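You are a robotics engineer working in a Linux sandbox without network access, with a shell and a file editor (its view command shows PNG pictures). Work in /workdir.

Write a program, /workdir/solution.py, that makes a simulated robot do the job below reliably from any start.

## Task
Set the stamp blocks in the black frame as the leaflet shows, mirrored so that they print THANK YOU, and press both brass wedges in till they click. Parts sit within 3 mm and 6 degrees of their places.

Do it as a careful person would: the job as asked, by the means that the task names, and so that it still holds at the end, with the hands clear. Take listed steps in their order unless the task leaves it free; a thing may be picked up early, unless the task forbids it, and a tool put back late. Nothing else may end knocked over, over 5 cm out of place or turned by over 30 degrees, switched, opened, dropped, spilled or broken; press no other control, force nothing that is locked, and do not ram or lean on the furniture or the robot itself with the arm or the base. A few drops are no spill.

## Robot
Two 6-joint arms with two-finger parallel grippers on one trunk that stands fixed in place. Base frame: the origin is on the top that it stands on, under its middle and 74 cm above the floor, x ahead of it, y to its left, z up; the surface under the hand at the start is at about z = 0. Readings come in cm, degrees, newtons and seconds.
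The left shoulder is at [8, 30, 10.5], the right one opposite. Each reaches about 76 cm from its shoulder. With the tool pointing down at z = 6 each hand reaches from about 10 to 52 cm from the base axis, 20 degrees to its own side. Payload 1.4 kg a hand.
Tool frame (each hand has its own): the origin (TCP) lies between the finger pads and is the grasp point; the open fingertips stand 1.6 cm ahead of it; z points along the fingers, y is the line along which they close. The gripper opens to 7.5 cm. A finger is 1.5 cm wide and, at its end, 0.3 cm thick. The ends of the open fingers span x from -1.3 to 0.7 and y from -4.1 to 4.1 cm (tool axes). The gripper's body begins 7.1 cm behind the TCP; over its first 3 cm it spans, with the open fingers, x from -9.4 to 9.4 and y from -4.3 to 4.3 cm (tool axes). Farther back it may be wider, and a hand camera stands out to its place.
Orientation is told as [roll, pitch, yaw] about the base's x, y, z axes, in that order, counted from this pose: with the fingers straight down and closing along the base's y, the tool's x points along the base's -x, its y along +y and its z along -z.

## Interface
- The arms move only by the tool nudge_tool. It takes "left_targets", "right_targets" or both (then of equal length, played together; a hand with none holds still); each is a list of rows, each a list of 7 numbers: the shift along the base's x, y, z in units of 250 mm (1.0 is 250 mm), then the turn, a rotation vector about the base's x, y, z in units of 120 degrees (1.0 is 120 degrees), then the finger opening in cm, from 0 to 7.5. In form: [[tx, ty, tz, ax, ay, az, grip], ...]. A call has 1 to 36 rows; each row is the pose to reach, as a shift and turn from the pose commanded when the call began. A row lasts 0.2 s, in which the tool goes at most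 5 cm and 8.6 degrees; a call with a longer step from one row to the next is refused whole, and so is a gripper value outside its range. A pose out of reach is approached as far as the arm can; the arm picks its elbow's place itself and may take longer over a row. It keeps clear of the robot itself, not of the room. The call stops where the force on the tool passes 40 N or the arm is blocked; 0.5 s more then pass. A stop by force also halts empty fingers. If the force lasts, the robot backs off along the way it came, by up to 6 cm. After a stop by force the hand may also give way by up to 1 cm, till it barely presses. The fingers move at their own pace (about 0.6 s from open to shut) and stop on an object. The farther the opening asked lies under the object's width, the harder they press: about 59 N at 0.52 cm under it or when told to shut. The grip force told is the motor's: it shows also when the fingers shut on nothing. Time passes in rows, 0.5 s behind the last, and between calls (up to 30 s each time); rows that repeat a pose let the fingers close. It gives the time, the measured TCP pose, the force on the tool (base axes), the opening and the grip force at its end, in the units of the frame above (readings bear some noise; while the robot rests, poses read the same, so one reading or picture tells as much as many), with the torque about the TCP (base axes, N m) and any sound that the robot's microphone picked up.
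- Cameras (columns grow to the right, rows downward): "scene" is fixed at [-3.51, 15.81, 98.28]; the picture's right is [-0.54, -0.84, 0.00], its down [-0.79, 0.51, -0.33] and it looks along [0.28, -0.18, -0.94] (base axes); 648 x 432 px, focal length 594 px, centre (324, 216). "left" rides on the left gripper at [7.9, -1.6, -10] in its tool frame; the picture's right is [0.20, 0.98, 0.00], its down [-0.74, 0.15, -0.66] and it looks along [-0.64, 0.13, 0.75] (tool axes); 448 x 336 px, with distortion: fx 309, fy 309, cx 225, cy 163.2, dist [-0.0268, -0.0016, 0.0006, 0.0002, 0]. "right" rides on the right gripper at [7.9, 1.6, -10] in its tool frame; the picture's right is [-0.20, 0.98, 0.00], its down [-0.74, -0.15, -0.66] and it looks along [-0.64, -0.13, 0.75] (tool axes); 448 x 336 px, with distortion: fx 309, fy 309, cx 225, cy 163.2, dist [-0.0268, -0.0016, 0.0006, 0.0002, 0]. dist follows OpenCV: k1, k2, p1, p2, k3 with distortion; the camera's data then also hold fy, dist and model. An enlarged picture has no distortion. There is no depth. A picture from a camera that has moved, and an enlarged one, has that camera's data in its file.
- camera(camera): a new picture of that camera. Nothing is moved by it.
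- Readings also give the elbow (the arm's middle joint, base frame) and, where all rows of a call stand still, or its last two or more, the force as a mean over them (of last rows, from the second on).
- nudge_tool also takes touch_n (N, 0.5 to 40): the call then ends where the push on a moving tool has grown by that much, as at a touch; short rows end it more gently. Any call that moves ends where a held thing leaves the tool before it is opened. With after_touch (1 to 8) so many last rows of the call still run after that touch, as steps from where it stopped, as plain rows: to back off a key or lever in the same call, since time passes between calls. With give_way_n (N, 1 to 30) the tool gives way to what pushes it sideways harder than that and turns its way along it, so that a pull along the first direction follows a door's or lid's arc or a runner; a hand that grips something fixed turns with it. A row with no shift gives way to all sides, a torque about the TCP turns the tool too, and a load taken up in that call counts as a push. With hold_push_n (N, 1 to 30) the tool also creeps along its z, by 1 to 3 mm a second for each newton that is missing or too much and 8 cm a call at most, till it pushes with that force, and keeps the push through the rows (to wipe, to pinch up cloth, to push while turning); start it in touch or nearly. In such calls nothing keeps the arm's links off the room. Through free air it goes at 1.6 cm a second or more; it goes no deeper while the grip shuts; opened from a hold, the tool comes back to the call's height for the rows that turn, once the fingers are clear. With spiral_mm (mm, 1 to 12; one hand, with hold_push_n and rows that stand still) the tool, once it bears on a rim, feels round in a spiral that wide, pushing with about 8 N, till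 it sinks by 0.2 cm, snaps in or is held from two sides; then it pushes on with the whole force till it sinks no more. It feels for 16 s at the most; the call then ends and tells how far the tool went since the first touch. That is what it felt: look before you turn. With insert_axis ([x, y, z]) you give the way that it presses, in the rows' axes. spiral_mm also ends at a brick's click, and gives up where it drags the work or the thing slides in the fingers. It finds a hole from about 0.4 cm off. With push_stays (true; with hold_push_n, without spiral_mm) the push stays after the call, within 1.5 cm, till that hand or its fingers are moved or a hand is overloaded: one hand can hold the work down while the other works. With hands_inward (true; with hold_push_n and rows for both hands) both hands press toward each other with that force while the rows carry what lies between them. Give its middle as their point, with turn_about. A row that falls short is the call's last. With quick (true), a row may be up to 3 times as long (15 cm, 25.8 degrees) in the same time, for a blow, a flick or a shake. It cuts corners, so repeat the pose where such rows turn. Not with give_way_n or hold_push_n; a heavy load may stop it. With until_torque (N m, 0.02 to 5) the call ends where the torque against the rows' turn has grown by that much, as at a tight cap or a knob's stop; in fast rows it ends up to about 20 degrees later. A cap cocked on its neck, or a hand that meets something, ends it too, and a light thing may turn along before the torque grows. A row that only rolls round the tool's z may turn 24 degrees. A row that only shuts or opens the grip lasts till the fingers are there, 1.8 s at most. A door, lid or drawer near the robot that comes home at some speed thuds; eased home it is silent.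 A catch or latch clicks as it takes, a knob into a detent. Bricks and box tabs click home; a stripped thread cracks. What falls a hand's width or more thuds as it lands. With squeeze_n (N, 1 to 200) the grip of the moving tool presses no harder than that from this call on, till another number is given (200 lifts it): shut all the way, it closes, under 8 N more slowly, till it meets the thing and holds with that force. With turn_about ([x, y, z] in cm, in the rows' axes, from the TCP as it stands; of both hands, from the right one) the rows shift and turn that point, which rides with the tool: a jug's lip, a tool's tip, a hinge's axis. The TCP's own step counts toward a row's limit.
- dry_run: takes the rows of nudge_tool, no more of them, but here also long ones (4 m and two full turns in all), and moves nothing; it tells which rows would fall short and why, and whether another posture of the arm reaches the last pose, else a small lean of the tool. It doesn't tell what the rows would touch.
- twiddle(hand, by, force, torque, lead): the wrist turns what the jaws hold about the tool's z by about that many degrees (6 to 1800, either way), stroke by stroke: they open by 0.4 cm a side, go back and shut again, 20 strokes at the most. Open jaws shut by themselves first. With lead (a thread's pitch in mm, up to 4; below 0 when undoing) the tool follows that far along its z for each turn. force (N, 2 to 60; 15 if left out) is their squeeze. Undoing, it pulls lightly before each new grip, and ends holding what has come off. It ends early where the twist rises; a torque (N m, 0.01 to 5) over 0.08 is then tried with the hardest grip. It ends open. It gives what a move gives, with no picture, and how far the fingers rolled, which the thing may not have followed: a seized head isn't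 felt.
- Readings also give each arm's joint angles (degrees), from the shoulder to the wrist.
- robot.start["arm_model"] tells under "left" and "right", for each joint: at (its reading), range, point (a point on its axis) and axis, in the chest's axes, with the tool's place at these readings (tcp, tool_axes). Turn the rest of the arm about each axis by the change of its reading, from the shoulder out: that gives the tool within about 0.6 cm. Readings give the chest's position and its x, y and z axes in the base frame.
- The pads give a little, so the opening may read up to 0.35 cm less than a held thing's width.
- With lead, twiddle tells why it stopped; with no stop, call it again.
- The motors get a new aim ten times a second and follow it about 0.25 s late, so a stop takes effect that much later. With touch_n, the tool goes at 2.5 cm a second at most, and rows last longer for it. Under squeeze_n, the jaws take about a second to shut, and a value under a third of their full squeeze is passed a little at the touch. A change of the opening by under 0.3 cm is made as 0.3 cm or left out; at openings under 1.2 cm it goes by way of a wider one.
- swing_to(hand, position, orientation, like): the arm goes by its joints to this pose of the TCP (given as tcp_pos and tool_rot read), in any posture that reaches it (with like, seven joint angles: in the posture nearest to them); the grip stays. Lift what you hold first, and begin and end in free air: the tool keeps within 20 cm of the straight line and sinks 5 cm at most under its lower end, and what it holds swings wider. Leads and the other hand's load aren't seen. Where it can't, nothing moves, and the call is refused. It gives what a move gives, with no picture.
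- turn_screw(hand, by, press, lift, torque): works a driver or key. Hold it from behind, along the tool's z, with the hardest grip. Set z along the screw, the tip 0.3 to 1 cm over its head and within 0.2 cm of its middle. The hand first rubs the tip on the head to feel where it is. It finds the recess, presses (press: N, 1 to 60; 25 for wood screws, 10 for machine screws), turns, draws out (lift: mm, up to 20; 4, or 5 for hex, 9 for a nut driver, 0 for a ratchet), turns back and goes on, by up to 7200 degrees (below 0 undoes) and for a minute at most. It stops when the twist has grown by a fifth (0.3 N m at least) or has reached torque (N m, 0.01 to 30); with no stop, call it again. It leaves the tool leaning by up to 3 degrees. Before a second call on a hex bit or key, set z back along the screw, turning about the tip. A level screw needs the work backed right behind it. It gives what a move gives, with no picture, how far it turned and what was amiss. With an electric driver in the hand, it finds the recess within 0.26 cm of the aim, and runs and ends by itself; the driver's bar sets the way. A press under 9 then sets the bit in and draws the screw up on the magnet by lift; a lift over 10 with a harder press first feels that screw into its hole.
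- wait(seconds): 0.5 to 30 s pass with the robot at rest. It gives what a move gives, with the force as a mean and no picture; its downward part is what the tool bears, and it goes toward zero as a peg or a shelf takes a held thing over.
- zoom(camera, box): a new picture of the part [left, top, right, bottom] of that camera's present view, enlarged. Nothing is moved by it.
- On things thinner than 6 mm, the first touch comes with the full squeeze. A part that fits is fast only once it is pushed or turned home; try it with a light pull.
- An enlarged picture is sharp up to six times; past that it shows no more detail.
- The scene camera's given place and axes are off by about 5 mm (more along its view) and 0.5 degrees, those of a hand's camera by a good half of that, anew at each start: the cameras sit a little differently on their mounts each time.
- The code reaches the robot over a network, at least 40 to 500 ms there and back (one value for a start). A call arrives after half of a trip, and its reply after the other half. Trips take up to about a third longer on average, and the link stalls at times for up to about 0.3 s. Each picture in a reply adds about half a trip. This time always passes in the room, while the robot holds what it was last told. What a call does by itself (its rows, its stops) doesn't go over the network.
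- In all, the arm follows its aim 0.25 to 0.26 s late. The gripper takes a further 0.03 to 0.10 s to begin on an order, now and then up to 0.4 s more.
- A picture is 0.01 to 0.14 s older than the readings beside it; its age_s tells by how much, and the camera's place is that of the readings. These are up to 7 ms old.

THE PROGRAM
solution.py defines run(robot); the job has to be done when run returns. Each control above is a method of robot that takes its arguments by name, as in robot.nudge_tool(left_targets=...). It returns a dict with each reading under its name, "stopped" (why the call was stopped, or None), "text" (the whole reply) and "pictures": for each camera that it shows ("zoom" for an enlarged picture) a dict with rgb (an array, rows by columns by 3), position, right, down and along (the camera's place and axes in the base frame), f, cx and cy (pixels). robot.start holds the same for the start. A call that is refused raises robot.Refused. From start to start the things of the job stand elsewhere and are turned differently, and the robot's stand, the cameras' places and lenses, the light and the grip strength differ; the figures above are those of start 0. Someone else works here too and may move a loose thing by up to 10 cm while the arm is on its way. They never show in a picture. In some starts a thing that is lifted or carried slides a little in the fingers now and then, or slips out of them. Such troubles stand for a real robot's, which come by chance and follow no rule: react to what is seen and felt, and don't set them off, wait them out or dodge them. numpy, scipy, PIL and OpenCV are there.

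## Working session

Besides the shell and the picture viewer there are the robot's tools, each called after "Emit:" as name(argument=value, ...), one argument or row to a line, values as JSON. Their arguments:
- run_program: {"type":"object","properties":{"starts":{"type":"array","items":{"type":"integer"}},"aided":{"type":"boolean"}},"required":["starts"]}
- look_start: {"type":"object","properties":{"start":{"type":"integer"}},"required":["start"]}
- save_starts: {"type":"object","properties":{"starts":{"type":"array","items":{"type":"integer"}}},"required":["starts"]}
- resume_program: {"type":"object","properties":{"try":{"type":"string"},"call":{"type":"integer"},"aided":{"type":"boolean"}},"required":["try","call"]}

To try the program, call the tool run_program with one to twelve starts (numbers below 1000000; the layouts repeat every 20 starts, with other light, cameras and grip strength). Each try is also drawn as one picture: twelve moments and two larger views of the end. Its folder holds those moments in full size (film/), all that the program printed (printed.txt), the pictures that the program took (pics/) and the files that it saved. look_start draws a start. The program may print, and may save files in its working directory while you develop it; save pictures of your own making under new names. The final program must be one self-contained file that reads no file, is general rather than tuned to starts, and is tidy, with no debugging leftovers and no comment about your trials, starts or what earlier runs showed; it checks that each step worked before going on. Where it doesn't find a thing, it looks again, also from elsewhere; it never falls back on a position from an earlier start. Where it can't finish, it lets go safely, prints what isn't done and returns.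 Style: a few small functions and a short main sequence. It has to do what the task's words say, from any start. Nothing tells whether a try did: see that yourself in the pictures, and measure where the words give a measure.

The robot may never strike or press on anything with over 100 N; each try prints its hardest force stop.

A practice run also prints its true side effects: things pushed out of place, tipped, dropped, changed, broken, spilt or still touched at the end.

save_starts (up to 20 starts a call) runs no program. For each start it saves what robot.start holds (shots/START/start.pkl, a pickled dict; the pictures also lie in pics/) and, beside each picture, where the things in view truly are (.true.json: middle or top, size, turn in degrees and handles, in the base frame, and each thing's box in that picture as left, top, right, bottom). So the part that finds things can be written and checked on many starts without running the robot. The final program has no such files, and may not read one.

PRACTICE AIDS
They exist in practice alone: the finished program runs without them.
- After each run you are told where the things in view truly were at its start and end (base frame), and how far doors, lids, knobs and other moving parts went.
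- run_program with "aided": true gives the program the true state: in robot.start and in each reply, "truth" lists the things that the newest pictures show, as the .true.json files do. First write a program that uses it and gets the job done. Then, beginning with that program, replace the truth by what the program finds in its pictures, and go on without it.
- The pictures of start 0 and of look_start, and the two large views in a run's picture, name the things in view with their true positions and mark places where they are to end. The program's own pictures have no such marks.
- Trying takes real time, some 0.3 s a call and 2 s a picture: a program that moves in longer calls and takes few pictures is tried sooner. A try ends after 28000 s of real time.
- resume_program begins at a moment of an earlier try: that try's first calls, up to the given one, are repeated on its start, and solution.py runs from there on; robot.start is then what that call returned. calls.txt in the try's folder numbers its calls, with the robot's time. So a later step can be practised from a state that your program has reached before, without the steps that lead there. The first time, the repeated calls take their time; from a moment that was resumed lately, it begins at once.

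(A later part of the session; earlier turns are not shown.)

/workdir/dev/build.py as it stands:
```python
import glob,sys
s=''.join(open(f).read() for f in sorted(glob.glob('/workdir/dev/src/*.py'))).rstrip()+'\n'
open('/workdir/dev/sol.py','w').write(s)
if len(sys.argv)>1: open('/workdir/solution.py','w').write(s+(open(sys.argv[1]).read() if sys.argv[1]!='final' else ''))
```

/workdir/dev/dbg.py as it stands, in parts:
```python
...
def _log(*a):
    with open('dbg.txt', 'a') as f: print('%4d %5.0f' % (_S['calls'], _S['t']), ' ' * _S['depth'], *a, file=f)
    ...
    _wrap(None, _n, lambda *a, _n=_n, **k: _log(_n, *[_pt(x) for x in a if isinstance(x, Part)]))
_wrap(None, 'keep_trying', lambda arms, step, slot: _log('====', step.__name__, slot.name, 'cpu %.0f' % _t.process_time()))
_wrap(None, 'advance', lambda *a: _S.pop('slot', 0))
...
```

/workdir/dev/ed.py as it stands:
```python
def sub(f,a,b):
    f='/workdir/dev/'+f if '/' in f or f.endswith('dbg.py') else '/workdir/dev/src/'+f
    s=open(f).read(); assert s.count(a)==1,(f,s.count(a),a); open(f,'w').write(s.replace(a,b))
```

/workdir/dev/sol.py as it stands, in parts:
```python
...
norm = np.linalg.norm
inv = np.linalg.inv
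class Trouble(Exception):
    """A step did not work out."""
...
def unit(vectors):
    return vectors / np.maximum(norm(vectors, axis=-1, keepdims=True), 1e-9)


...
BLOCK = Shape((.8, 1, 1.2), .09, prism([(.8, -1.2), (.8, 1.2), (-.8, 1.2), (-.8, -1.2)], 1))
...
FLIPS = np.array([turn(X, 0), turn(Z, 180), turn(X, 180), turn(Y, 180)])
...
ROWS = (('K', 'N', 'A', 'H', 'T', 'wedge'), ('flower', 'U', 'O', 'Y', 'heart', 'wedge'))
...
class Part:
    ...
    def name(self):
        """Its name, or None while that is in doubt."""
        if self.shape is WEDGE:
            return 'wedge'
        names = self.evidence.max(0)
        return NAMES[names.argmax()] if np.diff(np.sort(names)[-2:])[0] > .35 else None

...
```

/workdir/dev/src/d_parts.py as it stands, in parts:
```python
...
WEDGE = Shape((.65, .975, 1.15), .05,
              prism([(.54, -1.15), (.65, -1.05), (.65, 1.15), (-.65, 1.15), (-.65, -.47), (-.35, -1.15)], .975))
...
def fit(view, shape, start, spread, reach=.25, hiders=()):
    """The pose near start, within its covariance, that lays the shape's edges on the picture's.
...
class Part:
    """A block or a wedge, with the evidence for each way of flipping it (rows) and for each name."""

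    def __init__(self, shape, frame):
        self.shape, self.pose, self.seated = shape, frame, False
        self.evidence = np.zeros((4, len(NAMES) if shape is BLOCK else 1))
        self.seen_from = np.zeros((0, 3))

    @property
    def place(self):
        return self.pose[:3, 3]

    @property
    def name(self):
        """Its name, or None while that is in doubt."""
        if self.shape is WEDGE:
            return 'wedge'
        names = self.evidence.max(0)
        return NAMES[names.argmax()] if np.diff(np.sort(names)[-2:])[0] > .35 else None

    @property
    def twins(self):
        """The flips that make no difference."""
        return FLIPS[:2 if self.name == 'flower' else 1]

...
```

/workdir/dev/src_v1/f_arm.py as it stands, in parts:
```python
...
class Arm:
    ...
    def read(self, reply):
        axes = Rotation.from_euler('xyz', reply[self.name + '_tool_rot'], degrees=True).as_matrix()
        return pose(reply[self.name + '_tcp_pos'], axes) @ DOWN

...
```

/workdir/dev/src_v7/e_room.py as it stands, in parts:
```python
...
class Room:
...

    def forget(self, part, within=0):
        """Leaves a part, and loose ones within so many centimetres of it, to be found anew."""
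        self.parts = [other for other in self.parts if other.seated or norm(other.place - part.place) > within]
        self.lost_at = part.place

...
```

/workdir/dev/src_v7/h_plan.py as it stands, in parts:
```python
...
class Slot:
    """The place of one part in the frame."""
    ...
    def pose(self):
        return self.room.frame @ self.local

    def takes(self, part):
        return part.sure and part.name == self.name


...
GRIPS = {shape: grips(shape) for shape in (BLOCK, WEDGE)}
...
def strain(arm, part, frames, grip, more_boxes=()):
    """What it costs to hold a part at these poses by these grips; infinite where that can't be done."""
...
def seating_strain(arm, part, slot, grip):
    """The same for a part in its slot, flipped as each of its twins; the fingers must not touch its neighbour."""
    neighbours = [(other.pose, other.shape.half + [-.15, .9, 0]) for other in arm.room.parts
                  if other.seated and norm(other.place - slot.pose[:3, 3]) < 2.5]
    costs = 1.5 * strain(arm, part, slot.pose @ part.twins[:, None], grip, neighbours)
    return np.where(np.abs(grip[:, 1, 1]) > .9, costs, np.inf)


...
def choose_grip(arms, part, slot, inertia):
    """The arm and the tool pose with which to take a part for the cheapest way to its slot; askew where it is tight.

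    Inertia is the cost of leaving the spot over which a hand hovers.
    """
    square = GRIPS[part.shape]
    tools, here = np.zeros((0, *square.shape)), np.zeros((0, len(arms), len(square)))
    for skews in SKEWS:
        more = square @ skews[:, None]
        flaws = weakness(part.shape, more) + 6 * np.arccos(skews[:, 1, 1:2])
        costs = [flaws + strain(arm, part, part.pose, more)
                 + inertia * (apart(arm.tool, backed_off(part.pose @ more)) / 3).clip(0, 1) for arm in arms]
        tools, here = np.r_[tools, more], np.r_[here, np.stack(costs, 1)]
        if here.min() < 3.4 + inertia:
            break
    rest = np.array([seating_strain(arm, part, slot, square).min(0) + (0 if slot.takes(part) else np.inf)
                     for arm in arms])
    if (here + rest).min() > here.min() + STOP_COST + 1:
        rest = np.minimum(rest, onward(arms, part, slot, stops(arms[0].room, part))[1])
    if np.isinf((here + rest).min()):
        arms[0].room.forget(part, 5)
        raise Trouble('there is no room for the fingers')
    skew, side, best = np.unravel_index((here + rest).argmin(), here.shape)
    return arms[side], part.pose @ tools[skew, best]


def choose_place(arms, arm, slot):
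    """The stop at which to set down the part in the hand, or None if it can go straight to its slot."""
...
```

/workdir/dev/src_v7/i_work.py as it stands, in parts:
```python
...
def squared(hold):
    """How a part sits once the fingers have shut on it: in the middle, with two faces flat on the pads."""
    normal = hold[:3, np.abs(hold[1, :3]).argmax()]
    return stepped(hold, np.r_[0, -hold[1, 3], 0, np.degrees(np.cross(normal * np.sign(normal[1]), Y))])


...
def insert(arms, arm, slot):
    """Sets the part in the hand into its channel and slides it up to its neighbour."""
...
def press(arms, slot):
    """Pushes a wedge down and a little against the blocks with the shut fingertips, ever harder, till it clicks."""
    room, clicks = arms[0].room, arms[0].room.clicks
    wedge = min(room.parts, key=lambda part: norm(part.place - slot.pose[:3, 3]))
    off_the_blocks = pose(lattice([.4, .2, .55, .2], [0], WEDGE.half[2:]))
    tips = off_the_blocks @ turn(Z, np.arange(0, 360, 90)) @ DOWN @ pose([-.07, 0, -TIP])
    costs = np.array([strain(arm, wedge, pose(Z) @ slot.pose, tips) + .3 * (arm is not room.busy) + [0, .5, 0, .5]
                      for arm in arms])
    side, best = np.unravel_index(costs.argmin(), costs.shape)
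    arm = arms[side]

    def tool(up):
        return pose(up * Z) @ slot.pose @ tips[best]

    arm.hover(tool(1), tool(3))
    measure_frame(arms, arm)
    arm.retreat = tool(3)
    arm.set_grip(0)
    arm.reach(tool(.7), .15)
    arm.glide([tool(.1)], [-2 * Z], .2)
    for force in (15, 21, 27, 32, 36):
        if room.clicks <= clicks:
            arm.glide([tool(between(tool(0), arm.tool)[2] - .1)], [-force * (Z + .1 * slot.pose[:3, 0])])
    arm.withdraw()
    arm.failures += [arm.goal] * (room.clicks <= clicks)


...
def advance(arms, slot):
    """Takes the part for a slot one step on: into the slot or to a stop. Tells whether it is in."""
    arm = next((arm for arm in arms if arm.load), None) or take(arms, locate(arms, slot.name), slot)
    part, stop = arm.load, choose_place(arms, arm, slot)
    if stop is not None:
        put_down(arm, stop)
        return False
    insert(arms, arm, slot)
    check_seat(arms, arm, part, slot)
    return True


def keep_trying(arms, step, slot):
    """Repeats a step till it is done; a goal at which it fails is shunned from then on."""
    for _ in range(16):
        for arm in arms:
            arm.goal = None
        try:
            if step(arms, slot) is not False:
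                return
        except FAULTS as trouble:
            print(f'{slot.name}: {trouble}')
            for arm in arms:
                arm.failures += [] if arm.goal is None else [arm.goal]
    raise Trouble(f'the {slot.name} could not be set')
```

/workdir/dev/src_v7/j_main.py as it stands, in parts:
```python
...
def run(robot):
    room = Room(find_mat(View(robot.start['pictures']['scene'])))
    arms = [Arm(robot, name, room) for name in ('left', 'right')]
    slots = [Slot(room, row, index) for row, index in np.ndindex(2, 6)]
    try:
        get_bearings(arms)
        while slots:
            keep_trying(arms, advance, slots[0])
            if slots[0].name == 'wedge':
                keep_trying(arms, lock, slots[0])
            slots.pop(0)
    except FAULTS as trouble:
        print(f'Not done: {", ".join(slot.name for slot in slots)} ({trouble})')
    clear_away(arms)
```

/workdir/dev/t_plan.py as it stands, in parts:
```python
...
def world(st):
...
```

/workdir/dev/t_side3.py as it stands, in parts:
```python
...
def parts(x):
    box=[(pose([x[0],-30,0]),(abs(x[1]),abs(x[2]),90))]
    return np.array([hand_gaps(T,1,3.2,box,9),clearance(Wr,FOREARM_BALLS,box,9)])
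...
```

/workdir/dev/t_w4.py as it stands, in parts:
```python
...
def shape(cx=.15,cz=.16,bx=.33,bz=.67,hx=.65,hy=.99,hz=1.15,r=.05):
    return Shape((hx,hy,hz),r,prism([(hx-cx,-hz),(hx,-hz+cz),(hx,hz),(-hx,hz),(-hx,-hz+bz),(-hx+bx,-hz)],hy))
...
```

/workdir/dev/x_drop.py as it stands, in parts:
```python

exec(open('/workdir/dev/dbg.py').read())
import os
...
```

View /workdir/pics/m.png

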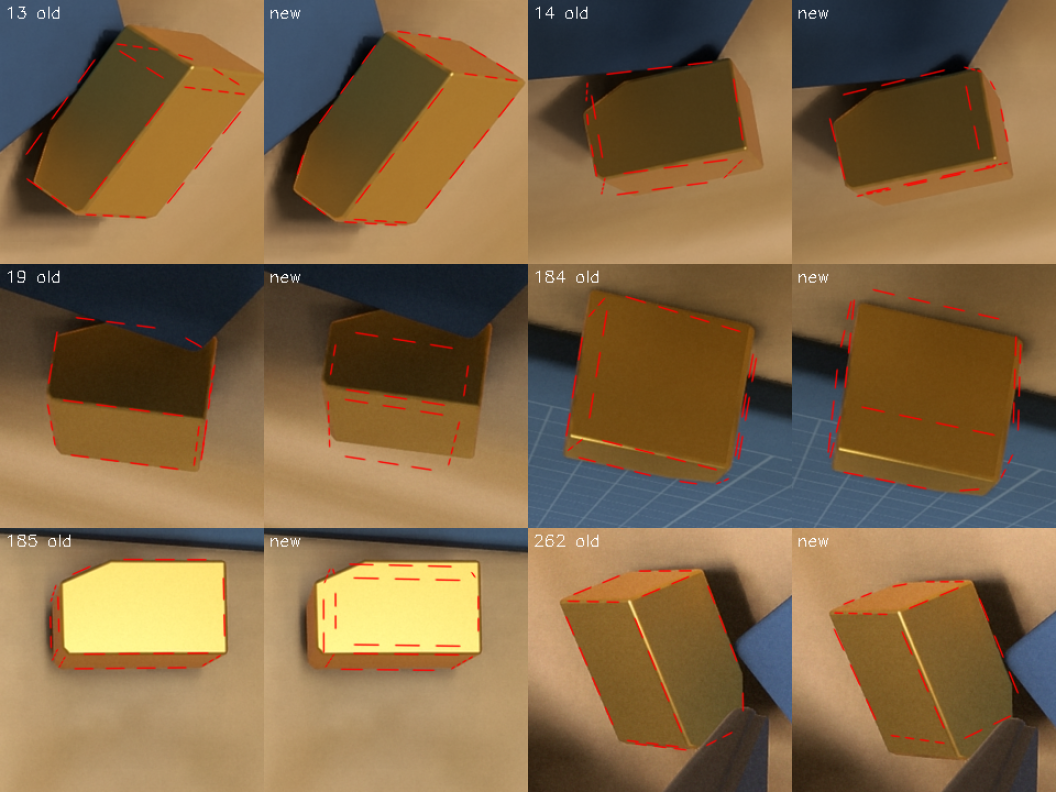

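```bash
cd /workdir/dev && cat > /tmp/e3.py <<'EOF'
import sys; sys.path.insert(0,'/workdir/dev')
from ed import sub
sub('d_parts.py', """        if self.shape is WEDGE:
            return [fit(view, WEDGE, frame, np.diag([.1, .1, .1, 1, 1, 1]) ** 2, .1, hiders)[1]]
""", """        \"\"\"What a picture tells for this pose; a wedge's bevels show best from its side.\"\"\"
        if self.shape is WEDGE:
            weight = min(1, .5 + abs(unit(view.eye - frame[:3, 3]) @ frame[:3, 1]))
            return [weight * fit(view, WEDGE, frame, np.diag([.1, .1, .1, 1, 1, 1]) ** 2, .1, hiders)[1]]
""")
sub('e_room.py', """    def forget(self, part, within=0):
""", """    def neighbours(self, place):
        \"\"\"The seated parts next to a place, as boxes widened by the way that the fingers go when they shut.\"\"\"
        return [(part.pose, part.shape.half + [-.15, .9, 0]) for part in self.parts
                if part.seated and norm(part.place - place) < 2.5]

    def forget(self, part, within=0):
""")
sub('h_plan.py', """    neighbours = [(other.pose, other.shape.half + [-.15, .9, 0]) for other in arm.room.parts
                  if other.seated and norm(other.place - slot.pose[:3, 3]) < 2.5]
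    costs = 1.5 * strain(arm, part, slot.pose @ part.twins[:, None], grip, neighbours)
""", """    costs = 1.5 * strain(arm, part, slot.pose @ part.twins[:, None], grip, arm.room.neighbours(slot.pose[:3, 3]))
""")
sub('h_plan.py', """        costs = [flaws + strain(arm, part, part.pose, more)
""", """        costs = [flaws + strain(arm, part, part.pose, more, arm.room.neighbours(part.place))
""")
sub('h_plan.py', """    def takes(self, part):
""", """    @property
    def part(self):
        return min(self.room.parts, key=lambda part: norm(part.place - self.pose[:3, 3]))

    def takes(self, part):
""")
sub('i_work.py', """    room, clicks = arms[0].room, arms[0].room.clicks
    wedge = min(room.parts, key=lambda part: norm(part.place - slot.pose[:3, 3]))
""", """    room, clicks, wedge = slot.room, slot.room.clicks, slot.part
""")
sub('i_work.py', '''def keep_trying(arms, step, slot):
    """Repeats a step till it is done; a goal at which it fails is shunned from then on."""
    for _ in range(16):
''', '''def keep_trying(arms, step, slot, tries):
    """Repeats a step till it is done, and tells whether it is; a goal at which it fails is shunned from then on."""
    for _ in range(tries):
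''')
sub('i_work.py', """            if step(arms, slot) is not False:
                return
""", """            if step(arms, slot) is not False:
                return True
""")
sub('i_work.py', """    raise Trouble(f'the {slot.name} could not be set')
""", '''    return False


def fill(arms, slot):
    """Gets a part into its slot for good; a wedge that will not click is looked at anew, taken out and set again."""
    for _ in range(3):
        if not keep_trying(arms, advance, slot, 16):
            break
        if slot.name != 'wedge' or keep_trying(arms, lock, slot, 3):
            return
        wedge = slot.part
        slot.room.forget(wedge)
        slot.room.parts.append(Part(WEDGE, wedge.pose))
        for arm in arms:
            arm.failures = []
    raise Trouble(f'the {slot.name} could not be set')
''')
sub('j_main.py', """            keep_trying(arms, advance, slots[0])
            if slots[0].name == 'wedge':
                keep_trying(arms, lock, slots[0])
""", """            fill(arms, slots[0])
""")
EOF
python3 /tmp/e3.py; grep -n "def forget" -A5 src/e_room.py; sed -i "s/lambda arms, step, slot: _log('===='/lambda arms, step, slot, n: _log('===='/" dbg.py; cat x_drop.py
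```

```text
85:    def forget(self, part, within=0):
86-        """Leaves a part, and loose ones within so many centimetres of it, to be found anew."""
87-        self.parts = [other for other in self.parts if other.seated or norm(other.place - part.place) > within]
88-        self.lost_at = part.place
89-
90-    def colours(self, points):

exec(open('/workdir/dev/dbg.py').read())
import os
_st = int(os.getcwd().split('start')[-1]); _rng = np.random.default_rng(_st); _sink = sink; _drops = []
def sink(arm, slot, tool, way):
    if 100 <= _st < 200 and len(_drops) < 7 and _drops.count(id(slot)) < 1:
        _drops.append(id(slot)); T = tool(*_rng.uniform([-.3, -2, 2.8, -10], [3, 2, 4.5, 10]))
        arm.reach(T, .5); _log('DROP'); part = arm.load; arm.load = None; arm.set_grip(4.5); arm.room.forget(part); raise Trouble('dropped')
    return _sink(arm, slot, tool, way)
```

```bash
cd /workdir/dev && cat > /tmp/e4.py <<'EOF'
import sys; sys.path.insert(0,'/workdir/dev')
from ed import sub
sub('e_room.py', """    def neighbours(self, place):
        \"\"\"The seated parts next to a place, as boxes widened by the way that the fingers go when they shut.\"\"\"
        return [(part.pose, part.shape.half + [-.15, .9, 0]) for part in self.parts
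                if part.seated and norm(part.place - place) < 2.5]

""", "")
sub('h_plan.py', "grip, arm.room.neighbours(slot.pose[:3, 3]))", "grip, slot.neighbours)")
sub('h_plan.py', "part.pose, more, arm.room.neighbours(part.place))", "part.pose, more, beside)")
sub('h_plan.py', """    square = GRIPS[part.shape]
""", """    square, beside = GRIPS[part.shape], slot.neighbours if slot.distance(part) < .6 else ()
""")
sub('h_plan.py', """    @property
    def part(self):
        return min(self.room.parts, key=lambda part: norm(part.place - self.pose[:3, 3]))

""", """    def distance(self, part):
        return norm(part.place - self.pose[:3, 3])

    @property
    def part(self):
        return min(self.room.parts, key=self.distance)

    @property
    def neighbours(self):
        \"\"\"The seated parts next to it, as boxes widened by the way that the fingers go as they open or shut.\"\"\"
        return [(part.pose, part.shape.half + [-.15, .9, 0]) for part in self.room.parts
                if part.seated and self.distance(part) < 2.5]

""")
sub('i_work.py', """        slot.room.forget(wedge)
""", """        slot.room.parts.remove(wedge)
""")
EOF
python3 /tmp/e4.py; cat > x_flip.py <<'EOF'

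exec(open('/workdir/dev/dbg.py').read())
import os
_st = int(os.getcwd().split('start')[-1]); _locate, _insert, _flipped = locate, insert, []
def locate(arms, name):
    part = _locate(arms, name)
    row = sum(p.seated for p in arms[0].room.parts) // 6
    if 400 <= _st < 500 and name == 'wedge' and not _flipped and row == _st % 2 and part.sure:
        k = (2, 1, 3)[_st // 2 % 3]; _log('FLIP', k); _flipped.append(part)
        part.pose = part.pose @ FLIPS[k]; part.evidence = np.array([[50.], [0], [0], [0]])
    return part
def insert(arms, arm, slot):
    part = arm.load; _insert(arms, arm, slot)
    if part.shape is WEDGE and part.evidence.max() > 40: part.evidence = np.array([[1.], [0], [0], [0]])
EOF
cd /workdir; python3 dev/build.py; cd dev; cat > t_out.py <<'EOF'
# offline: can a flipped wedge be taken out of its slot and be set again?
from t_plan import *
def one(a):
    st,row,k=a
    room,arms=world(st); room.parts=[p for p in room.parts if row==0 and p.name in ROWS[1]][:5]
    for r in range(row+1):
        for i in range(6 if r<row else 5):
            s=Slot(room,r,i); p=Part(WEDGE if i==5 else BLOCK,s.pose); p.seated=True; room.parts.append(p)
    slot=Slot(room,row,5); p=Part(WEDGE,slot.pose@FLIPS[k]); p.evidence[0]+=2; room.parts.append(p); s=str(a)
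    for n in range(6):
        try:
            arm,tool=choose_grip(arms,p,slot,.6); arm.load=p; arm.hold=squared(inv(tool)@p.pose)
            goal=choose_place(arms,arm,slot); fin=goal is None; goal=slot.pose if fin else goal; T=goal@inv(arm.hold); arm.load=None
        except Trouble as e: s+=' !!'+str(e); break
        ln=lambda T: np.degrees(np.arccos(-T[2,2].clip(-1,1)))*np.sign(-T[2,0])
        s+=f' {arm.name[0]}{ln(tool):.0f}>{ln(T):.0f}'; p.pose=goal
        if fin: break
    return s
if __name__=='__main__':
    print('\n'.join(Pool(2).map(one,[(st,st%2,k) for st in (0,1,2,3,11,16) for k in (1,2,3)])))
EOF
time OMP_NUM_THREADS=1 OPENBLAS_NUM_THREADS=1 python3 t_out.py
```

```text
(0, 0, 1) r30>30 r30>30
(0, 0, 2) r54>-36 r0>0 r-36>54
(0, 0, 3) r54>-36 r50>-40 r30>30
(1, 1, 1) r30>30 r30>30
(1, 1, 2) r54>-36 r0>0 r-36>54
(1, 1, 3) r54>-36 l50>-40 r30>30
(2, 0, 1) l0>0 l0>0
(2, 0, 2) r54>-36 r0>0 r-36>54
(2, 0, 3) r54>-36 l50>-40 l0>0
(3, 1, 1) l0>0 l0>0
(3, 1, 2) r54>-36 l50>-40 l0>0
(3, 1, 3) r54>-36 l50>-40 l0>0
(11, 1, 1) r-15>-15 r-30>-30
(11, 1, 2) r54>-36 r50>-40
(11, 1, 3) r54>-36 l50>-40 r30>30
(16, 0, 1) l0>0 l0>0
(16, 0, 2) r54>-36 r0>0 r-36>54
(16, 0, 3) r54>-36 r0>0 l50>-40 l0>0
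real	2m34.223s
user	4m34.443s
sys	0m11.898s
```

```bash
cd /workdir && cp -r dev/src dev/src_v8 && python3 dev/build.py dev/x_flip.py
```

```text
(no output)
```

Emit:
run_program(
  starts=[400,401,402,403,404,405,407,408,409,411],
  aided=true,
)

```text
start 400: the program ran to its end; ended at 1266 s after 670 calls; force stops 2, the hardest at 41 N; side effects: none; picture: runs/026_start400/film.png
truly, at the start (base frame, cm): letter block middle [36.7, -5.6, 1.9], turned -54.0 degrees; letter block middle [34.1, 2.4, 1.9], turned -87.0 degrees; letter block middle [43.3, -20.1, 1.3], turned 151.0 degrees; letter block middle [18.1, -0.9, 1.9], turned 25.0 degrees; letter block middle [21.8, 18.0, 1.9], turned -170.0 degrees; flower block middle [27.5, -24.1, 1.9], turned 175.0 degrees; letter block middle [33.0, 9.8, 1.9], turned 106.0 degrees; letter block middle [34.0, -23.9, 1.9], turned -107.0 degrees; letter block middle [18.5, 4.7, 1.9], turned 103.0 degrees; heart block middle [12.7, -16.4, 0.8], turned -3.0 degrees; brass wedge middle [18.1, 13.7, 1.3], turned 66.0 degrees; brass wedge middle [28.5, 22.5, 1.3], turned 24.0 degrees; leaflet middle [55.8, 7.2, 13.3], turned -97.0 degrees; craft mat middle [27.5, -1.0, 0.3], turned -90.0 degrees; stamp frame middle [26.0, -1.0, 1.7], turned -90.0 degrees
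truly, at the end (base frame, cm): letter block middle [28.1, 3.0, 2.9], turned -90.0 degrees; letter block middle [28.1, 1.4, 2.9], turned -90.0 degrees; letter block middle [28.1, -0.2, 2.9], turned -90.0 degrees; letter block middle [28.1, -1.8, 2.9], turned -90.0 degrees; letter block middle [28.1, -3.4, 2.9], turned -90.0 degrees; flower block middle [23.8, 3.1, 2.9], turned -90.0 degrees; letter block middle [23.8, 1.5, 2.9], turned -90.0 degrees; letter block middle [23.8, -0.2, 2.9], turned -90.0 degrees; letter block middle [23.8, -1.8, 2.9], turned -90.0 degrees; heart block middle [23.8, -3.4, 2.9], turned -90.0 degrees; brass wedge middle [23.8, -5.0, 2.8], turned -90.0 degrees; brass wedge middle [28.1, -5.0, 2.8], turned -89.0 degrees; stamp frame middle [26.0, -0.9, 1.7], turned -90.0 degrees; craft mat middle [27.5, -1.0, 0.3], turned -90.0 degrees; leaflet middle [55.9, 7.2, 13.3], turned -97.0 degrees
wedge: it did not click
wedge: the hand was stopped
wedge: the hand was stopped

start 401: the program ran to its end; ended at 1247 s after 649 calls; force stops 1, the hardest at 41 N; side effects: none; picture: runs/026_start401/film.png
truly, at the start (base frame, cm): letter block middle [39.6, 6.2, 1.9], turned 109.0 degrees; letter block middle [39.7, -19.7, 1.9], turned 135.0 degrees; letter block middle [46.0, 15.8, 1.3], turned 139.0 degrees; letter block middle [26.3, 20.5, 1.9], turned -53.0 degrees; letter block middle [31.8, 21.9, 1.9], turned 94.0 degrees; flower block middle [22.5, 14.0, 1.9], turned 8.0 degrees; letter block middle [42.0, -4.8, 1.9], turned 131.0 degrees; letter block middle [40.1, -24.3, 1.9], turned 131.0 degrees; letter block middle [31.6, 8.5, 1.9], turned 92.0 degrees; heart block middle [34.3, -20.6, 1.9],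 turned 125.0 degrees; brass wedge middle [45.4, 22.5, 1.0], turned -13.0 degrees; brass wedge middle [29.2, 14.9, 1.3], turned 54.0 degrees; stamp frame middle [31.0, -1.0, 1.7], turned -90.0 degrees; craft mat middle [32.5, -1.0, 0.3], turned -90.0 degrees; leaflet middle [61.4, -5.1, 13.3], turned -99.0 degrees
truly, at the end (base frame, cm): letter block middle [33.1, 3.0, 2.9], turned -90.0 degrees; letter block middle [33.1, 1.4, 2.9], turned -90.0 degrees; letter block middle [33.1, -0.2, 2.9], turned -90.0 degrees; letter block middle [33.1, -1.8, 2.9], turned -90.0 degrees; letter block middle [33.1, -3.4, 2.9], turned -90.0 degrees; flower block middle [28.8, 3.0, 2.9], turned -90.0 degrees; letter block middle [28.8, 1.4, 2.9], turned -90.0 degrees; letter block middle [28.8, -0.2, 2.9], turned -90.0 degrees; letter block middle [28.8, -1.8, 2.9], turned -90.0 degrees; heart block middle [28.8, -3.4, 2.9], turned -90.0 degrees; brass wedge middle [33.1, -5.0, 2.8], turned -90.0 degrees; brass wedge middle [28.8, -5.0, 2.8], turned -91.0 degrees; stamp frame middle [30.9, -0.9, 1.7], turned -90.0 degrees; craft mat middle [32.5, -1.0, 0.3], turned -90.0 degrees
K: the part is not where it was
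wedge: the fingers did not close on the part
wedge: the part has slipped out of the fingers
wedge: it was not found
wedge: the hand was stopped
wedge: something holds the hand up
wedge: the hand was stopped
wedge: something holds the hand up

start 402: the program ran to its end; ended at 1507 s after 677 calls; force stops 2, the hardest at 40 N; side effects: none; picture: runs/026_start402/film.png
truly, at the start (base frame, cm): letter block middle [34.8, 3.8, 1.9], turned 37.0 degrees; letter block middle [42.9, 20.1, 1.3], turned 135.0 degrees; letter block middle [43.2, 10.7, 1.3], turned -52.0 degrees; letter block middle [13.2, 24.6, 0.8], turned 157.0 degrees; letter block middle [24.8, 16.9, 1.9], turned -23.0 degrees; flower block middle [16.1, -13.1, 1.9], turned -89.0 degrees; letter block middle [29.6, 24.6, 1.9], turned 93.0 degrees; letter block middle [24.0, -9.1, 1.9], turned 175.0 degrees; brass wedge middle [14.6, 28.4, 0.9], turned 157.0 degrees; brass wedge middle [38.8, 28.6, 1.0], turned 90.0 degrees; leaflet middle [57.9, 8.4, 13.3], turned -84.0 degrees; craft mat middle [27.5, 4.0, 0.3], turned -90.0 degrees; stamp frame middle [26.0, 4.0, 1.7], turned -90.0 degrees
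truly, at the end (base frame, cm): letter block middle [28.2, 8.0, 2.9], turned -90.0 degrees; letter block middle [28.1, 6.4, 2.9], turned -90.0 degrees; letter block middle [28.1, 4.8, 2.9], turned -90.0 degrees; letter block middle [28.1, 3.2, 2.9], turned -90.0 degrees; letter block middle [28.1, 1.6, 2.9], turned -90.0 degrees; flower block middle [23.9, 8.0, 2.9], turned -90.0 degrees; letter block middle [23.9, 6.4, 2.9], turned -90.0 degrees; letter block middle [23.9, 4.8, 2.9], turned -90.0 degrees; letter block middle [23.8, 3.2, 2.9], turned -90.0 degrees; heart block middle [23.8, 1.6, 2.9], turned -90.0 degrees; brass wedge middle [28.1, 0.0, 2.8], turned -90.0 degrees; brass wedge middle [23.8, 0.0, 2.8], turned -91.0 degrees; stamp frame middle [26.0, 4.1, 1.7], turned -90.0 degrees; craft mat middle [27.5, 4.0, 0.3], turned -90.0 degrees; leaflet middle [57.9, 8.4, 13.3], turned -84.0 degrees
wedge: it did not click
wedge: the hand was stopped
wedge: the hand was stopped
wedge: the part has slipped out of the fingers
wedge: the part did not go into the channel

start 403: the program ran to its end; ended at 1216 s after 598 calls; force stops 3, the hardest at 42 N; side effects: none; picture: runs/026_start403/film.png
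truly, at the start (base frame, cm): letter block middle [37.2, 8.7, 1.9], turned -63.0 degrees; letter block middle [35.0, -1.0, 1.9], turned 116.0 degrees; letter block middle [38.5, 23.9, 1.9], turned -89.0 degrees; letter block middle [18.0, -6.0, 1.9], turned 35.0 degrees; letter block middle [33.9, 26.9, 1.9], turned 22.0 degrees; flower block middle [25.9, -13.7, 1.9], turned 106.0 degrees; letter block middle [32.9, -7.7, 1.9], turned -47.0 degrees; letter block middle [23.8, -4.8, 1.9], turned 10.0 degrees; letter block middle [25.4, -19.7, 1.9], turned 16.0 degrees; heart block middle [22.2, -12.8, 1.9], turned 97.0 degrees; brass wedge middle [16.9, 15.9, 1.3], turned 99.0 degrees; brass wedge middle [20.2, 12.5, 1.3], turned -88.0 degrees; leaflet middle [58.4, 8.3, 13.3], turned -79.0 degrees; craft mat middle [27.5, 4.0, 0.3], turned -90.0 degrees; stamp frame middle [26.0, 4.0, 1.7], turned -90.0 degrees
truly, at the end (base frame, cm): letter block middle [28.1, 8.0, 2.9], turned -90.0 degrees; letter block middle [28.1, 6.4, 2.9], turned -90.0 degrees; letter block middle [28.1, 4.8, 2.9], turned -90.0 degrees; letter block middle [28.1, 3.2, 2.9], turned -90.0 degrees; letter block middle [28.1, 1.6, 2.9], turned -90.0 degrees; flower block middle [23.8, 8.0, 2.9], turned 90.0 degrees; letter block middle [23.8, 6.4, 2.9], turned -90.0 degrees; letter block middle [23.8, 4.8, 2.9], turned -90.0 degrees; letter block middle [23.8, 3.2, 2.9], turned -90.0 degrees; heart block middle [23.8, 1.6, 2.9], turned -90.0 degrees; brass wedge middle [23.8, 0.0, 2.8], turned -89.0 degrees; brass wedge middle [28.1, 0.0, 2.8], turned -90.0 degrees; stamp frame middle [25.9, 4.1, 1.7], turned -90.0 degrees; craft mat middle [27.5, 4.0, 0.3], turned -90.0 degrees
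K: the part is not where it was
heart: the part did not go into the channel
wedge: the hand was stopped
wedge: the hand was stopped
wedge: the hand was stopped

start 404: the program ran to its end; ended at 1214 s after 648 calls; force stops 0; side effects: none; picture: runs/026_start404/film.png
truly, at the start (base frame, cm): letter block middle [41.2, -13.1, 1.9], turned 42.0 degrees; letter block middle [47.2, -13.0, 1.0], turned 80.0 degrees; letter block middle [42.5, 8.7, 1.9], turned 45.0 degrees; letter block middle [27.1, 10.9, 1.9], turned 62.0 degrees; letter block middle [23.4, -2.5, 1.9], turned -93.0 degrees; flower block middle [25.9, 4.1, 1.9], turned -41.0 degrees; letter block middle [47.9, 4.0, 1.3], turned -53.0 degrees; letter block middle [26.4, -20.5, 1.9], turned -141.0 degrees; letter block middle [40.2, -32.2, 1.0], turned 168.0 degrees; heart block middle [32.9, 4.9, 1.9], turned -153.0 degrees; brass wedge middle [21.9, 8.3, 1.3], turned -13.0 degrees; brass wedge middle [39.4, 19.2, 0.9], turned 30.0 degrees; stamp frame middle [31.0, -6.0, 1.7], turned -90.0 degrees; craft mat middle [32.5, -6.0, 0.3], turned -90.0 degrees; leaflet middle [63.7, -1.9, 13.3], turned -88.0 degrees
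truly, at the end (base frame, cm): letter block middle [33.2, -2.0, 2.9], turned -90.0 degrees; letter block middle [33.2, -3.6, 2.9], turned -90.0 degrees; letter block middle [33.1, -5.2, 2.9], turned -90.0 degrees; letter block middle [33.1, -6.8, 2.9], turned -90.0 degrees; letter block middle [33.1, -8.4, 2.9], turned -90.0 degrees; flower block middle [28.8, -2.0, 2.9], turned 90.0 degrees; letter block middle [28.8, -3.6, 2.9], turned -90.0 degrees; letter block middle [28.9, -5.2, 2.9], turned -90.0 degrees; letter block middle [28.8, -6.8, 2.9], turned -90.0 degrees; heart block middle [28.9, -8.4, 2.9], turned -90.0 degrees; brass wedge middle [33.1, -10.0, 2.8], turned 90.0 degrees; brass wedge middle [28.8, -10.0, 2.8], turned -90.0 degrees; stamp frame middle [31.0, -5.9, 1.7], turned -90.0 degrees; craft mat middle [32.5, -6.0, 0.3], turned -90.0 degrees
N: the part is not where it was
H: the part has slid in the fingers

start 405: the program ran to its end; ended at 1143 s after 512 calls; force stops 0; side effects: none; picture: runs/026_start405/film.png
truly, at the start (base frame, cm): letter block middle [41.6, -18.6, 1.3], turned 87.0 degrees; letter block middle [38.6, -4.2, 1.9], turned 6.0 degrees; letter block middle [35.5, 1.9, 1.9], turned 166.0 degrees; letter block middle [18.8, -8.8, 1.9], turned -99.0 degrees; letter block middle [36.3, 20.1, 1.0], turned -19.0 degrees; flower block middle [15.6, 10.9, 1.9], turned 103.0 degrees; letter block middle [34.3, -2.0, 1.9], turned 129.0 degrees; letter block middle [28.2, 10.5, 1.9], turned 130.0 degrees; letter block middle [26.4, -24.4, 1.9], turned 110.0 degrees; heart block middle [38.2, -28.8, 1.9], turned 77.0 degrees; brass wedge middle [16.3, 5.5, 1.3], turned -144.0 degrees; brass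 wedge middle [26.0, 18.5, 1.1], turned 112.0 degrees; leaflet middle [56.6, -6.0, 13.3], turned -94.0 degrees; craft mat middle [27.5, -6.0, 0.3], turned -90.0 degrees; stamp frame middle [26.0, -6.0, 1.7], turned -90.0 degrees
truly, at the end (base frame, cm): letter block middle [28.1, -2.0, 2.9], turned -90.0 degrees; letter block middle [28.1, -3.6, 2.9], turned -90.0 degrees; letter block middle [28.1, -5.2, 2.9], turned -90.0 degrees; letter block middle [28.1, -6.8, 2.9], turned -90.0 degrees; letter block middle [28.1, -8.4, 2.9], turned -90.0 degrees; flower block middle [23.8, -2.0, 2.9], turned 90.0 degrees; letter block middle [23.8, -3.6, 2.9], turned -90.0 degrees; letter block middle [23.8, -5.2, 2.9], turned -90.0 degrees; letter block middle [23.8, -6.8, 2.9], turned -90.0 degrees; heart block middle [23.8, -8.4, 2.9], turned -90.0 degrees; brass wedge middle [28.1, -10.0, 2.8], turned -89.0 degrees; brass wedge middle [23.8, -10.0, 2.8], turned -89.0 degrees; stamp frame middle [26.0, -5.9, 1.7], turned -90.0 degrees; craft mat middle [27.5, -6.0, 0.3], turned -90.0 degrees; leaflet middle [56.6, -6.0, 13.3], turned -94.0 degrees

start 407: the program ran to its end; ended at 1282 s after 618 calls; force stops 2, the hardest at 42 N; side effects: none; picture: runs/026_start407/film.png
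truly, at the start (base frame, cm): letter block middle [46.9, -18.5, 1.3], turned 177.0 degrees; letter block middle [41.4, -15.2, 1.9], turned -136.0 degrees; letter block middle [42.9, 6.6, 1.9], turned 43.0 degrees; letter block middle [20.9, 18.5, 1.9], turned 156.0 degrees; letter block middle [32.8, 21.8, 1.9], turned -125.0 degrees; flower block middle [29.8, 14.3, 1.9], turned 69.0 degrees; letter block middle [40.1, 14.4, 1.9], turned -81.0 degrees; letter block middle [39.7, -26.3, 1.5], turned 10.0 degrees; letter block middle [27.1, 9.6, 1.9], turned 87.0 degrees; heart block middle [31.5, -9.7, 1.9], turned 2.0 degrees; brass wedge middle [44.5, 21.4, 1.3], turned -1.0 degrees; brass wedge middle [24.9, 21.3, 1.3], turned -145.0 degrees; leaflet middle [60.1, -7.8, 13.3], turned -87.0 degrees; stamp frame middle [31.0, -1.0, 1.7], turned -90.0 degrees; craft mat middle [32.5, -1.0, 0.3], turned -90.0 degrees
truly, at the end (base frame, cm): letter block middle [33.2, 3.1, 2.9], turned -90.0 degrees; letter block middle [33.1, 1.5, 2.9], turned -90.0 degrees; letter block middle [33.1, -0.1, 2.9], turned -90.0 degrees; letter block middle [33.1, -1.7, 2.9], turned -90.0 degrees; letter block middle [33.1, -3.3, 2.9], turned -90.0 degrees; flower block middle [28.9, 3.1, 2.9], turned 90.0 degrees; letter block middle [28.9, 1.5, 2.9], turned -90.0 degrees; letter block middle [28.8, -0.1, 2.9], turned -90.0 degrees; letter block middle [28.8, -1.7, 2.9], turned -90.0 degrees; heart block middle [28.8, -3.3, 2.9], turned -90.0 degrees; brass wedge middle [28.8, -4.9, 2.8], turned -89.0 degrees; brass wedge middle [33.1, -4.9, 2.8], turned -90.0 degrees; stamp frame middle [31.0, -0.9, 1.7], turned -90.0 degrees; craft mat middle [32.5, -1.0, 0.3], turned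 -90.0 degrees
wedge: the hand was stopped
wedge: the hand was stopped
wedge: the hand was stopped

start 408: the program ran to its end; ended at 1164 s after 550 calls; force stops 2, the hardest at 42 N; side effects: none; picture: runs/026_start408/film.png
truly, at the start (base frame, cm): letter block middle [34.1, -9.0, 1.9], turned -162.0 degrees; letter block middle [36.8, -16.3, 1.9], turned 163.0 degrees; letter block middle [37.5, -20.0, 1.9], turned 86.0 degrees; letter block middle [29.1, 14.1, 1.9], turned -17.0 degrees; letter block middle [23.1, 14.2, 1.9], turned -87.0 degrees; flower block middle [25.2, -10.6, 1.9], turned -27.0 degrees; letter block middle [36.0, 14.6, 1.9], turned 62.0 degrees; letter block middle [18.6, -6.8, 1.9], turned -44.0 degrees; letter block middle [31.6, -26.6, 0.8], turned 141.0 degrees; heart block middle [27.1, 9.0, 1.9], turned -61.0 degrees; brass wedge middle [27.1, 20.9, 1.3], turned -155.0 degrees; brass wedge middle [14.6, 10.5, 1.0], turned 180.0 degrees; leaflet middle [55.6, -10.7, 13.3], turned -78.0 degrees; craft mat middle [27.5, -1.0, 0.3], turned -90.0 degrees; stamp frame middle [26.0, -1.0, 1.7], turned -90.0 degrees
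truly, at the end (base frame, cm): letter block middle [28.2, 3.1, 2.9], turned -90.0 degrees; letter block middle [28.2, 1.5, 2.9], turned -90.0 degrees; letter block middle [28.2, -0.1, 2.9], turned -90.0 degrees; letter block middle [28.2, -1.7, 2.9], turned -90.0 degrees; letter block middle [28.1, -3.3, 2.9], turned -90.0 degrees; flower block middle [23.9, 3.1, 2.9], turned 90.0 degrees; letter block middle [23.9, 1.5, 2.9], turned -90.0 degrees; letter block middle [23.9, -0.1, 2.9], turned -90.0 degrees; letter block middle [23.9, -1.7, 2.9], turned -90.0 degrees; heart block middle [23.9, -3.3, 2.9], turned -90.0 degrees; brass wedge middle [28.2, -5.0, 2.8], turned -90.0 degrees; brass wedge middle [23.9, -5.0, 2.8], turned -90.0 degrees; stamp frame middle [26.0, -0.9, 1.7], turned -90.0 degrees; craft mat middle [27.5, -1.0, 0.3], turned -90.0 degrees; leaflet middle [55.6, -10.7, 13.3], turned -78.0 degrees
wedge: the hand was stopped
wedge: something holds the hand up
wedge: the hand was stopped
wedge: something holds the hand up
wedge: something holds the hand up
wedge: something holds the hand up
wedge: the part cannot be set down there

start 409: the program ran to its end; ended at 1144 s after 575 calls; force stops 1, the hardest at 40 N; side effects: none; picture: runs/026_start409/film.png
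truly, at the start (base frame, cm): letter block middle [45.4, 22.3, 1.3], turned -3.0 degrees; letter block middle [38.7, -0.3, 1.9], turned -179.0 degrees; letter block middle [46.1, -4.5, 1.0], turned 111.0 degrees; letter block middle [25.3, 13.3, 1.9], turned 171.0 degrees; letter block middle [21.3, 25.2, 1.9], turned 76.0 degrees; flower block middle [36.7, -18.8, 1.9], turned -52.0 degrees; letter block middle [41.8, 3.7, 1.9], turned -57.0 degrees; letter block middle [30.2, 16.5, 1.9], turned 62.0 degrees; letter block middle [26.3, -11.1, 1.9], turned -30.0 degrees; heart block middle [32.7, -17.8, 1.9], turned -153.0 degrees; brass wedge middle [23.4, 2.6, 1.3], turned 109.0 degrees; brass wedge middle [26.7, 29.4, 0.8], turned 74.0 degrees; craft mat middle [32.5, 4.0, 0.3], turned -90.0 degrees; stamp frame middle [31.0, 4.0, 1.7], turned -90.0 degrees; leaflet middle [61.5, -2.8, 13.3], turned -99.0 degrees
truly, at the end (base frame, cm): letter block middle [33.1, 8.0, 2.9], turned -90.0 degrees; letter block middle [33.1, 6.4, 2.9], turned -90.0 degrees; letter block middle [33.1, 4.8, 2.9], turned -90.0 degrees; letter block middle [33.1, 3.2, 2.9], turned -90.0 degrees; letter block middle [33.1, 1.6, 2.9], turned -90.0 degrees; flower block middle [28.8, 8.0, 2.9], turned 90.0 degrees; letter block middle [28.8, 6.4, 2.9], turned -90.0 degrees; letter block middle [28.8, 4.8, 2.9], turned -90.0 degrees; letter block middle [28.8, 3.2, 2.9], turned -90.0 degrees; heart block middle [28.8, 1.6, 2.9], turned -90.0 degrees; brass wedge middle [28.8, -0.1, 2.8], turned -91.0 degrees; brass wedge middle [33.1, -0.1, 2.8], turned -89.0 degrees; stamp frame middle [31.0, 4.0, 1.7], turned -90.0 degrees; craft mat middle [32.5, 4.0, 0.3], turned -90.0 degrees
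wedge: it did not click
wedge: the hand was stopped
wedge: the hand was stopped
wedge: something holds the hand up

start 411: the program ran to its end; ended at 1023 s after 501 calls; force stops 0; side effects: none; picture: runs/026_start411/film.png
truly, at the start (base frame, cm): letter block middle [31.1, -27.8, 1.9], turned -116.0 degrees; letter block middle [34.0, -14.7, 1.9], turned 87.0 degrees; letter block middle [33.2, -22.0, 1.9], turned 125.0 degrees; letter block middle [18.5, -3.5, 1.9], turned -157.0 degrees; letter block middle [13.6, 11.0, 0.8], turned -108.0 degrees; flower block middle [22.1, -20.5, 1.9], turned 93.0 degrees; letter block middle [38.6, -12.2, 1.9], turned 142.0 degrees; letter block middle [13.5, -23.9, 1.0], turned 70.0 degrees; letter block middle [16.8, -29.3, 1.9], turned 110.0 degrees; heart block middle [27.3, -26.7, 1.9], turned -1.0 degrees; brass wedge middle [23.4, -27.1, 1.3], turned 160.0 degrees; brass wedge middle [35.1, 13.4, 1.1], turned 90.0 degrees; craft mat middle [27.5, -11.0, 0.3], turned -90.0 degrees; stamp frame middle [26.0, -11.0, 1.7], turned -90.0 degrees; leaflet middle [56.7, -1.4, 13.3], turned -74.0 degrees
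truly, at the end (base frame, cm): letter block middle [28.1, -7.0, 2.9], turned -90.0 degrees; letter block middle [28.1, -8.6, 2.9], turned -90.0 degrees; letter block middle [28.1, -10.2, 2.9], turned -90.0 degrees; letter block middle [28.1, -11.8, 2.9], turned -90.0 degrees; letter block middle [28.1, -13.4, 2.9], turned -90.0 degrees; flower block middle [23.9, -7.0, 2.9], turned 90.0 degrees; letter block middle [23.8, -8.6, 2.9], turned -90.0 degrees; letter block middle [23.8, -10.2, 2.9], turned -90.0 degrees; letter block middle [23.8, -11.8, 2.9], turned -90.0 degrees; heart block middle [23.8, -13.4, 2.9], turned -90.0 degrees; brass wedge middle [28.1, -15.0, 2.8], turned -89.0 degrees; brass wedge middle [23.8, -15.0, 2.8], turned 89.0 degrees; stamp frame middle [26.0, -10.9, 1.7], turned -90.0 degrees; craft mat middle [27.5, -11.0, 0.3], turned -90.0 degrees
N: the part is not where it was
```

```bash
cd /workdir; for s in 400 401 402 403 404 405 407 408 409 411; do echo "== $s"; grep "FLIP\|check .* wedge\|heard\|leant" runs/026_start$s/dbg.txt | cut -c1-120; done
```

```text
== 400
 209   349    FLIP 3
 253   442    check True wedge TRUE err [ 0.05  0.03 -0.05] yaw -90/90.0 tilt 0/180
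 425   770    check True wedge TRUE err [-0.06  0.06 -0.15] yaw -90/-89.0 tilt 0/0
 432   781    TEXT heard: snap
 660  1246    check True wedge TRUE err [ 0.01  0.24 -0.15] yaw -90/-90.0 tilt 0/0
 667  1258    TEXT heard: snap
== 401
 339   630    check True wedge TRUE err [ 0.02  0.01 -0.15] yaw -90/-90.0 tilt 0/0
 347   642    TEXT heard: snap
 484   890    FLIP 3
 524   982    check True wedge TRUE err [-0.01 -0.01 -0.05] yaw -90/91.0 tilt 0/180
 639  1222    check True wedge TRUE err [-0.02  0.1  -0.15] yaw -90/-91.0 tilt 0/0
 646  1239    TEXT heard: snap
== 402
 237   494    FLIP 2
 285   615    check True wedge TRUE err [ 0.05  0.13 -0.05] yaw -90/-91.0 tilt 0/180
 470  1033    check True wedge TRUE err [ 0.03  0.02 -0.15] yaw -90/-89.0 tilt 0/0
 479  1048    TEXT heard: snap
 667  1485    check True wedge TRUE err [-0.05  0.14 -0.15] yaw -91/-91.0 tilt 0/0
 674  1498    TEXT heard: snap
== 403
 246   480    check True wedge TRUE err [ 0.06  0.16 -0.15] yaw -90/-90.0 tilt 0/0
 253   491    TEXT heard: snap
 429   835    FLIP 2
 474   955    check True wedge TRUE err [ 0.11  0.13 -0.05] yaw -90/-90.0 tilt 0/180
 587  1195    check True wedge TRUE err [-0.02  0.1  -0.15] yaw -90/-89.0 tilt 0/0
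 595  1207    TEXT heard: snap
== 404
 381   695    FLIP 1
 423   782    check True wedge TRUE err [-0.06  0.03 -0.15] yaw -90/90.0 tilt 0/0
 431   794    TEXT heard: snap
 638  1194    check True wedge TRUE err [-0.01  0.04 -0.15] yaw -90/-90.0 tilt 0/0
 645  1205    TEXT heard: snap
== 405
 276   597    check True wedge TRUE err [ 0.03  0.13 -0.15] yaw -90/-90.0 tilt 0/0
 285   619    TEXT heard: snap
 437   949    FLIP 1
 502  1121    check True wedge TRUE err [ 0.01  0.06 -0.15] yaw -90/-89.0 tilt 0/0
 509  1134    TEXT heard: snap
== 407
 250   513    check True wedge TRUE err [-0.05  0.21 -0.15] yaw -90/-90.0 tilt 0/0
 260   529    TEXT heard: snap
 425   842    FLIP 3
 483   986    check True wedge TRUE err [-0.09 -0.06 -0.05] yaw -90/90.0 tilt 0/180
 609  1263    check True wedge TRUE err [ 0.04  0.04 -0.15] yaw -90/-90.0 tilt 0/0
 615  1273    TEXT heard: snap
== 408
 178   351    FLIP 2
 226   463    check True wedge TRUE err [-0.05  0.03 -0.05] yaw -90/-90.0 tilt 0/180
 390   813    check True wedge TRUE err [-0.03  0.2  -0.15] yaw -90/-90.0 tilt 0/0
 396   825    TEXT heard: snap
 540  1142    check True wedge TRUE err [-0.02 -0.01 -0.15] yaw -90/-90.0 tilt 0/0
 547  1154    TEXT heard: snap
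== 409
 276   566    check True wedge TRUE err [-0.06  0.04 -0.15] yaw -90/-90.0 tilt 0/0
 282   575    TEXT heard: snap
 416   814    FLIP 2
 455   906    check True wedge TRUE err [-0.15  0.22 -0.05] yaw -90/-90.0 tilt 0/180
 564  1122    check True wedge TRUE err [-0.04  0.03 -0.15] yaw -90/-91.0 tilt 0/0
 572  1135    TEXT heard: snap
== 411
 263   533    check True wedge TRUE err [-0.05  0.12 -0.15] yaw -90/-89.0 tilt 0/0
 270   545    TEXT heard: snap
 432   860    FLIP 1
 490   996    check True wedge TRUE err [ 0.06  0.09 -0.15] yaw -90/89.0 tilt 0/0
 498  1014    TEXT heard: snap
```

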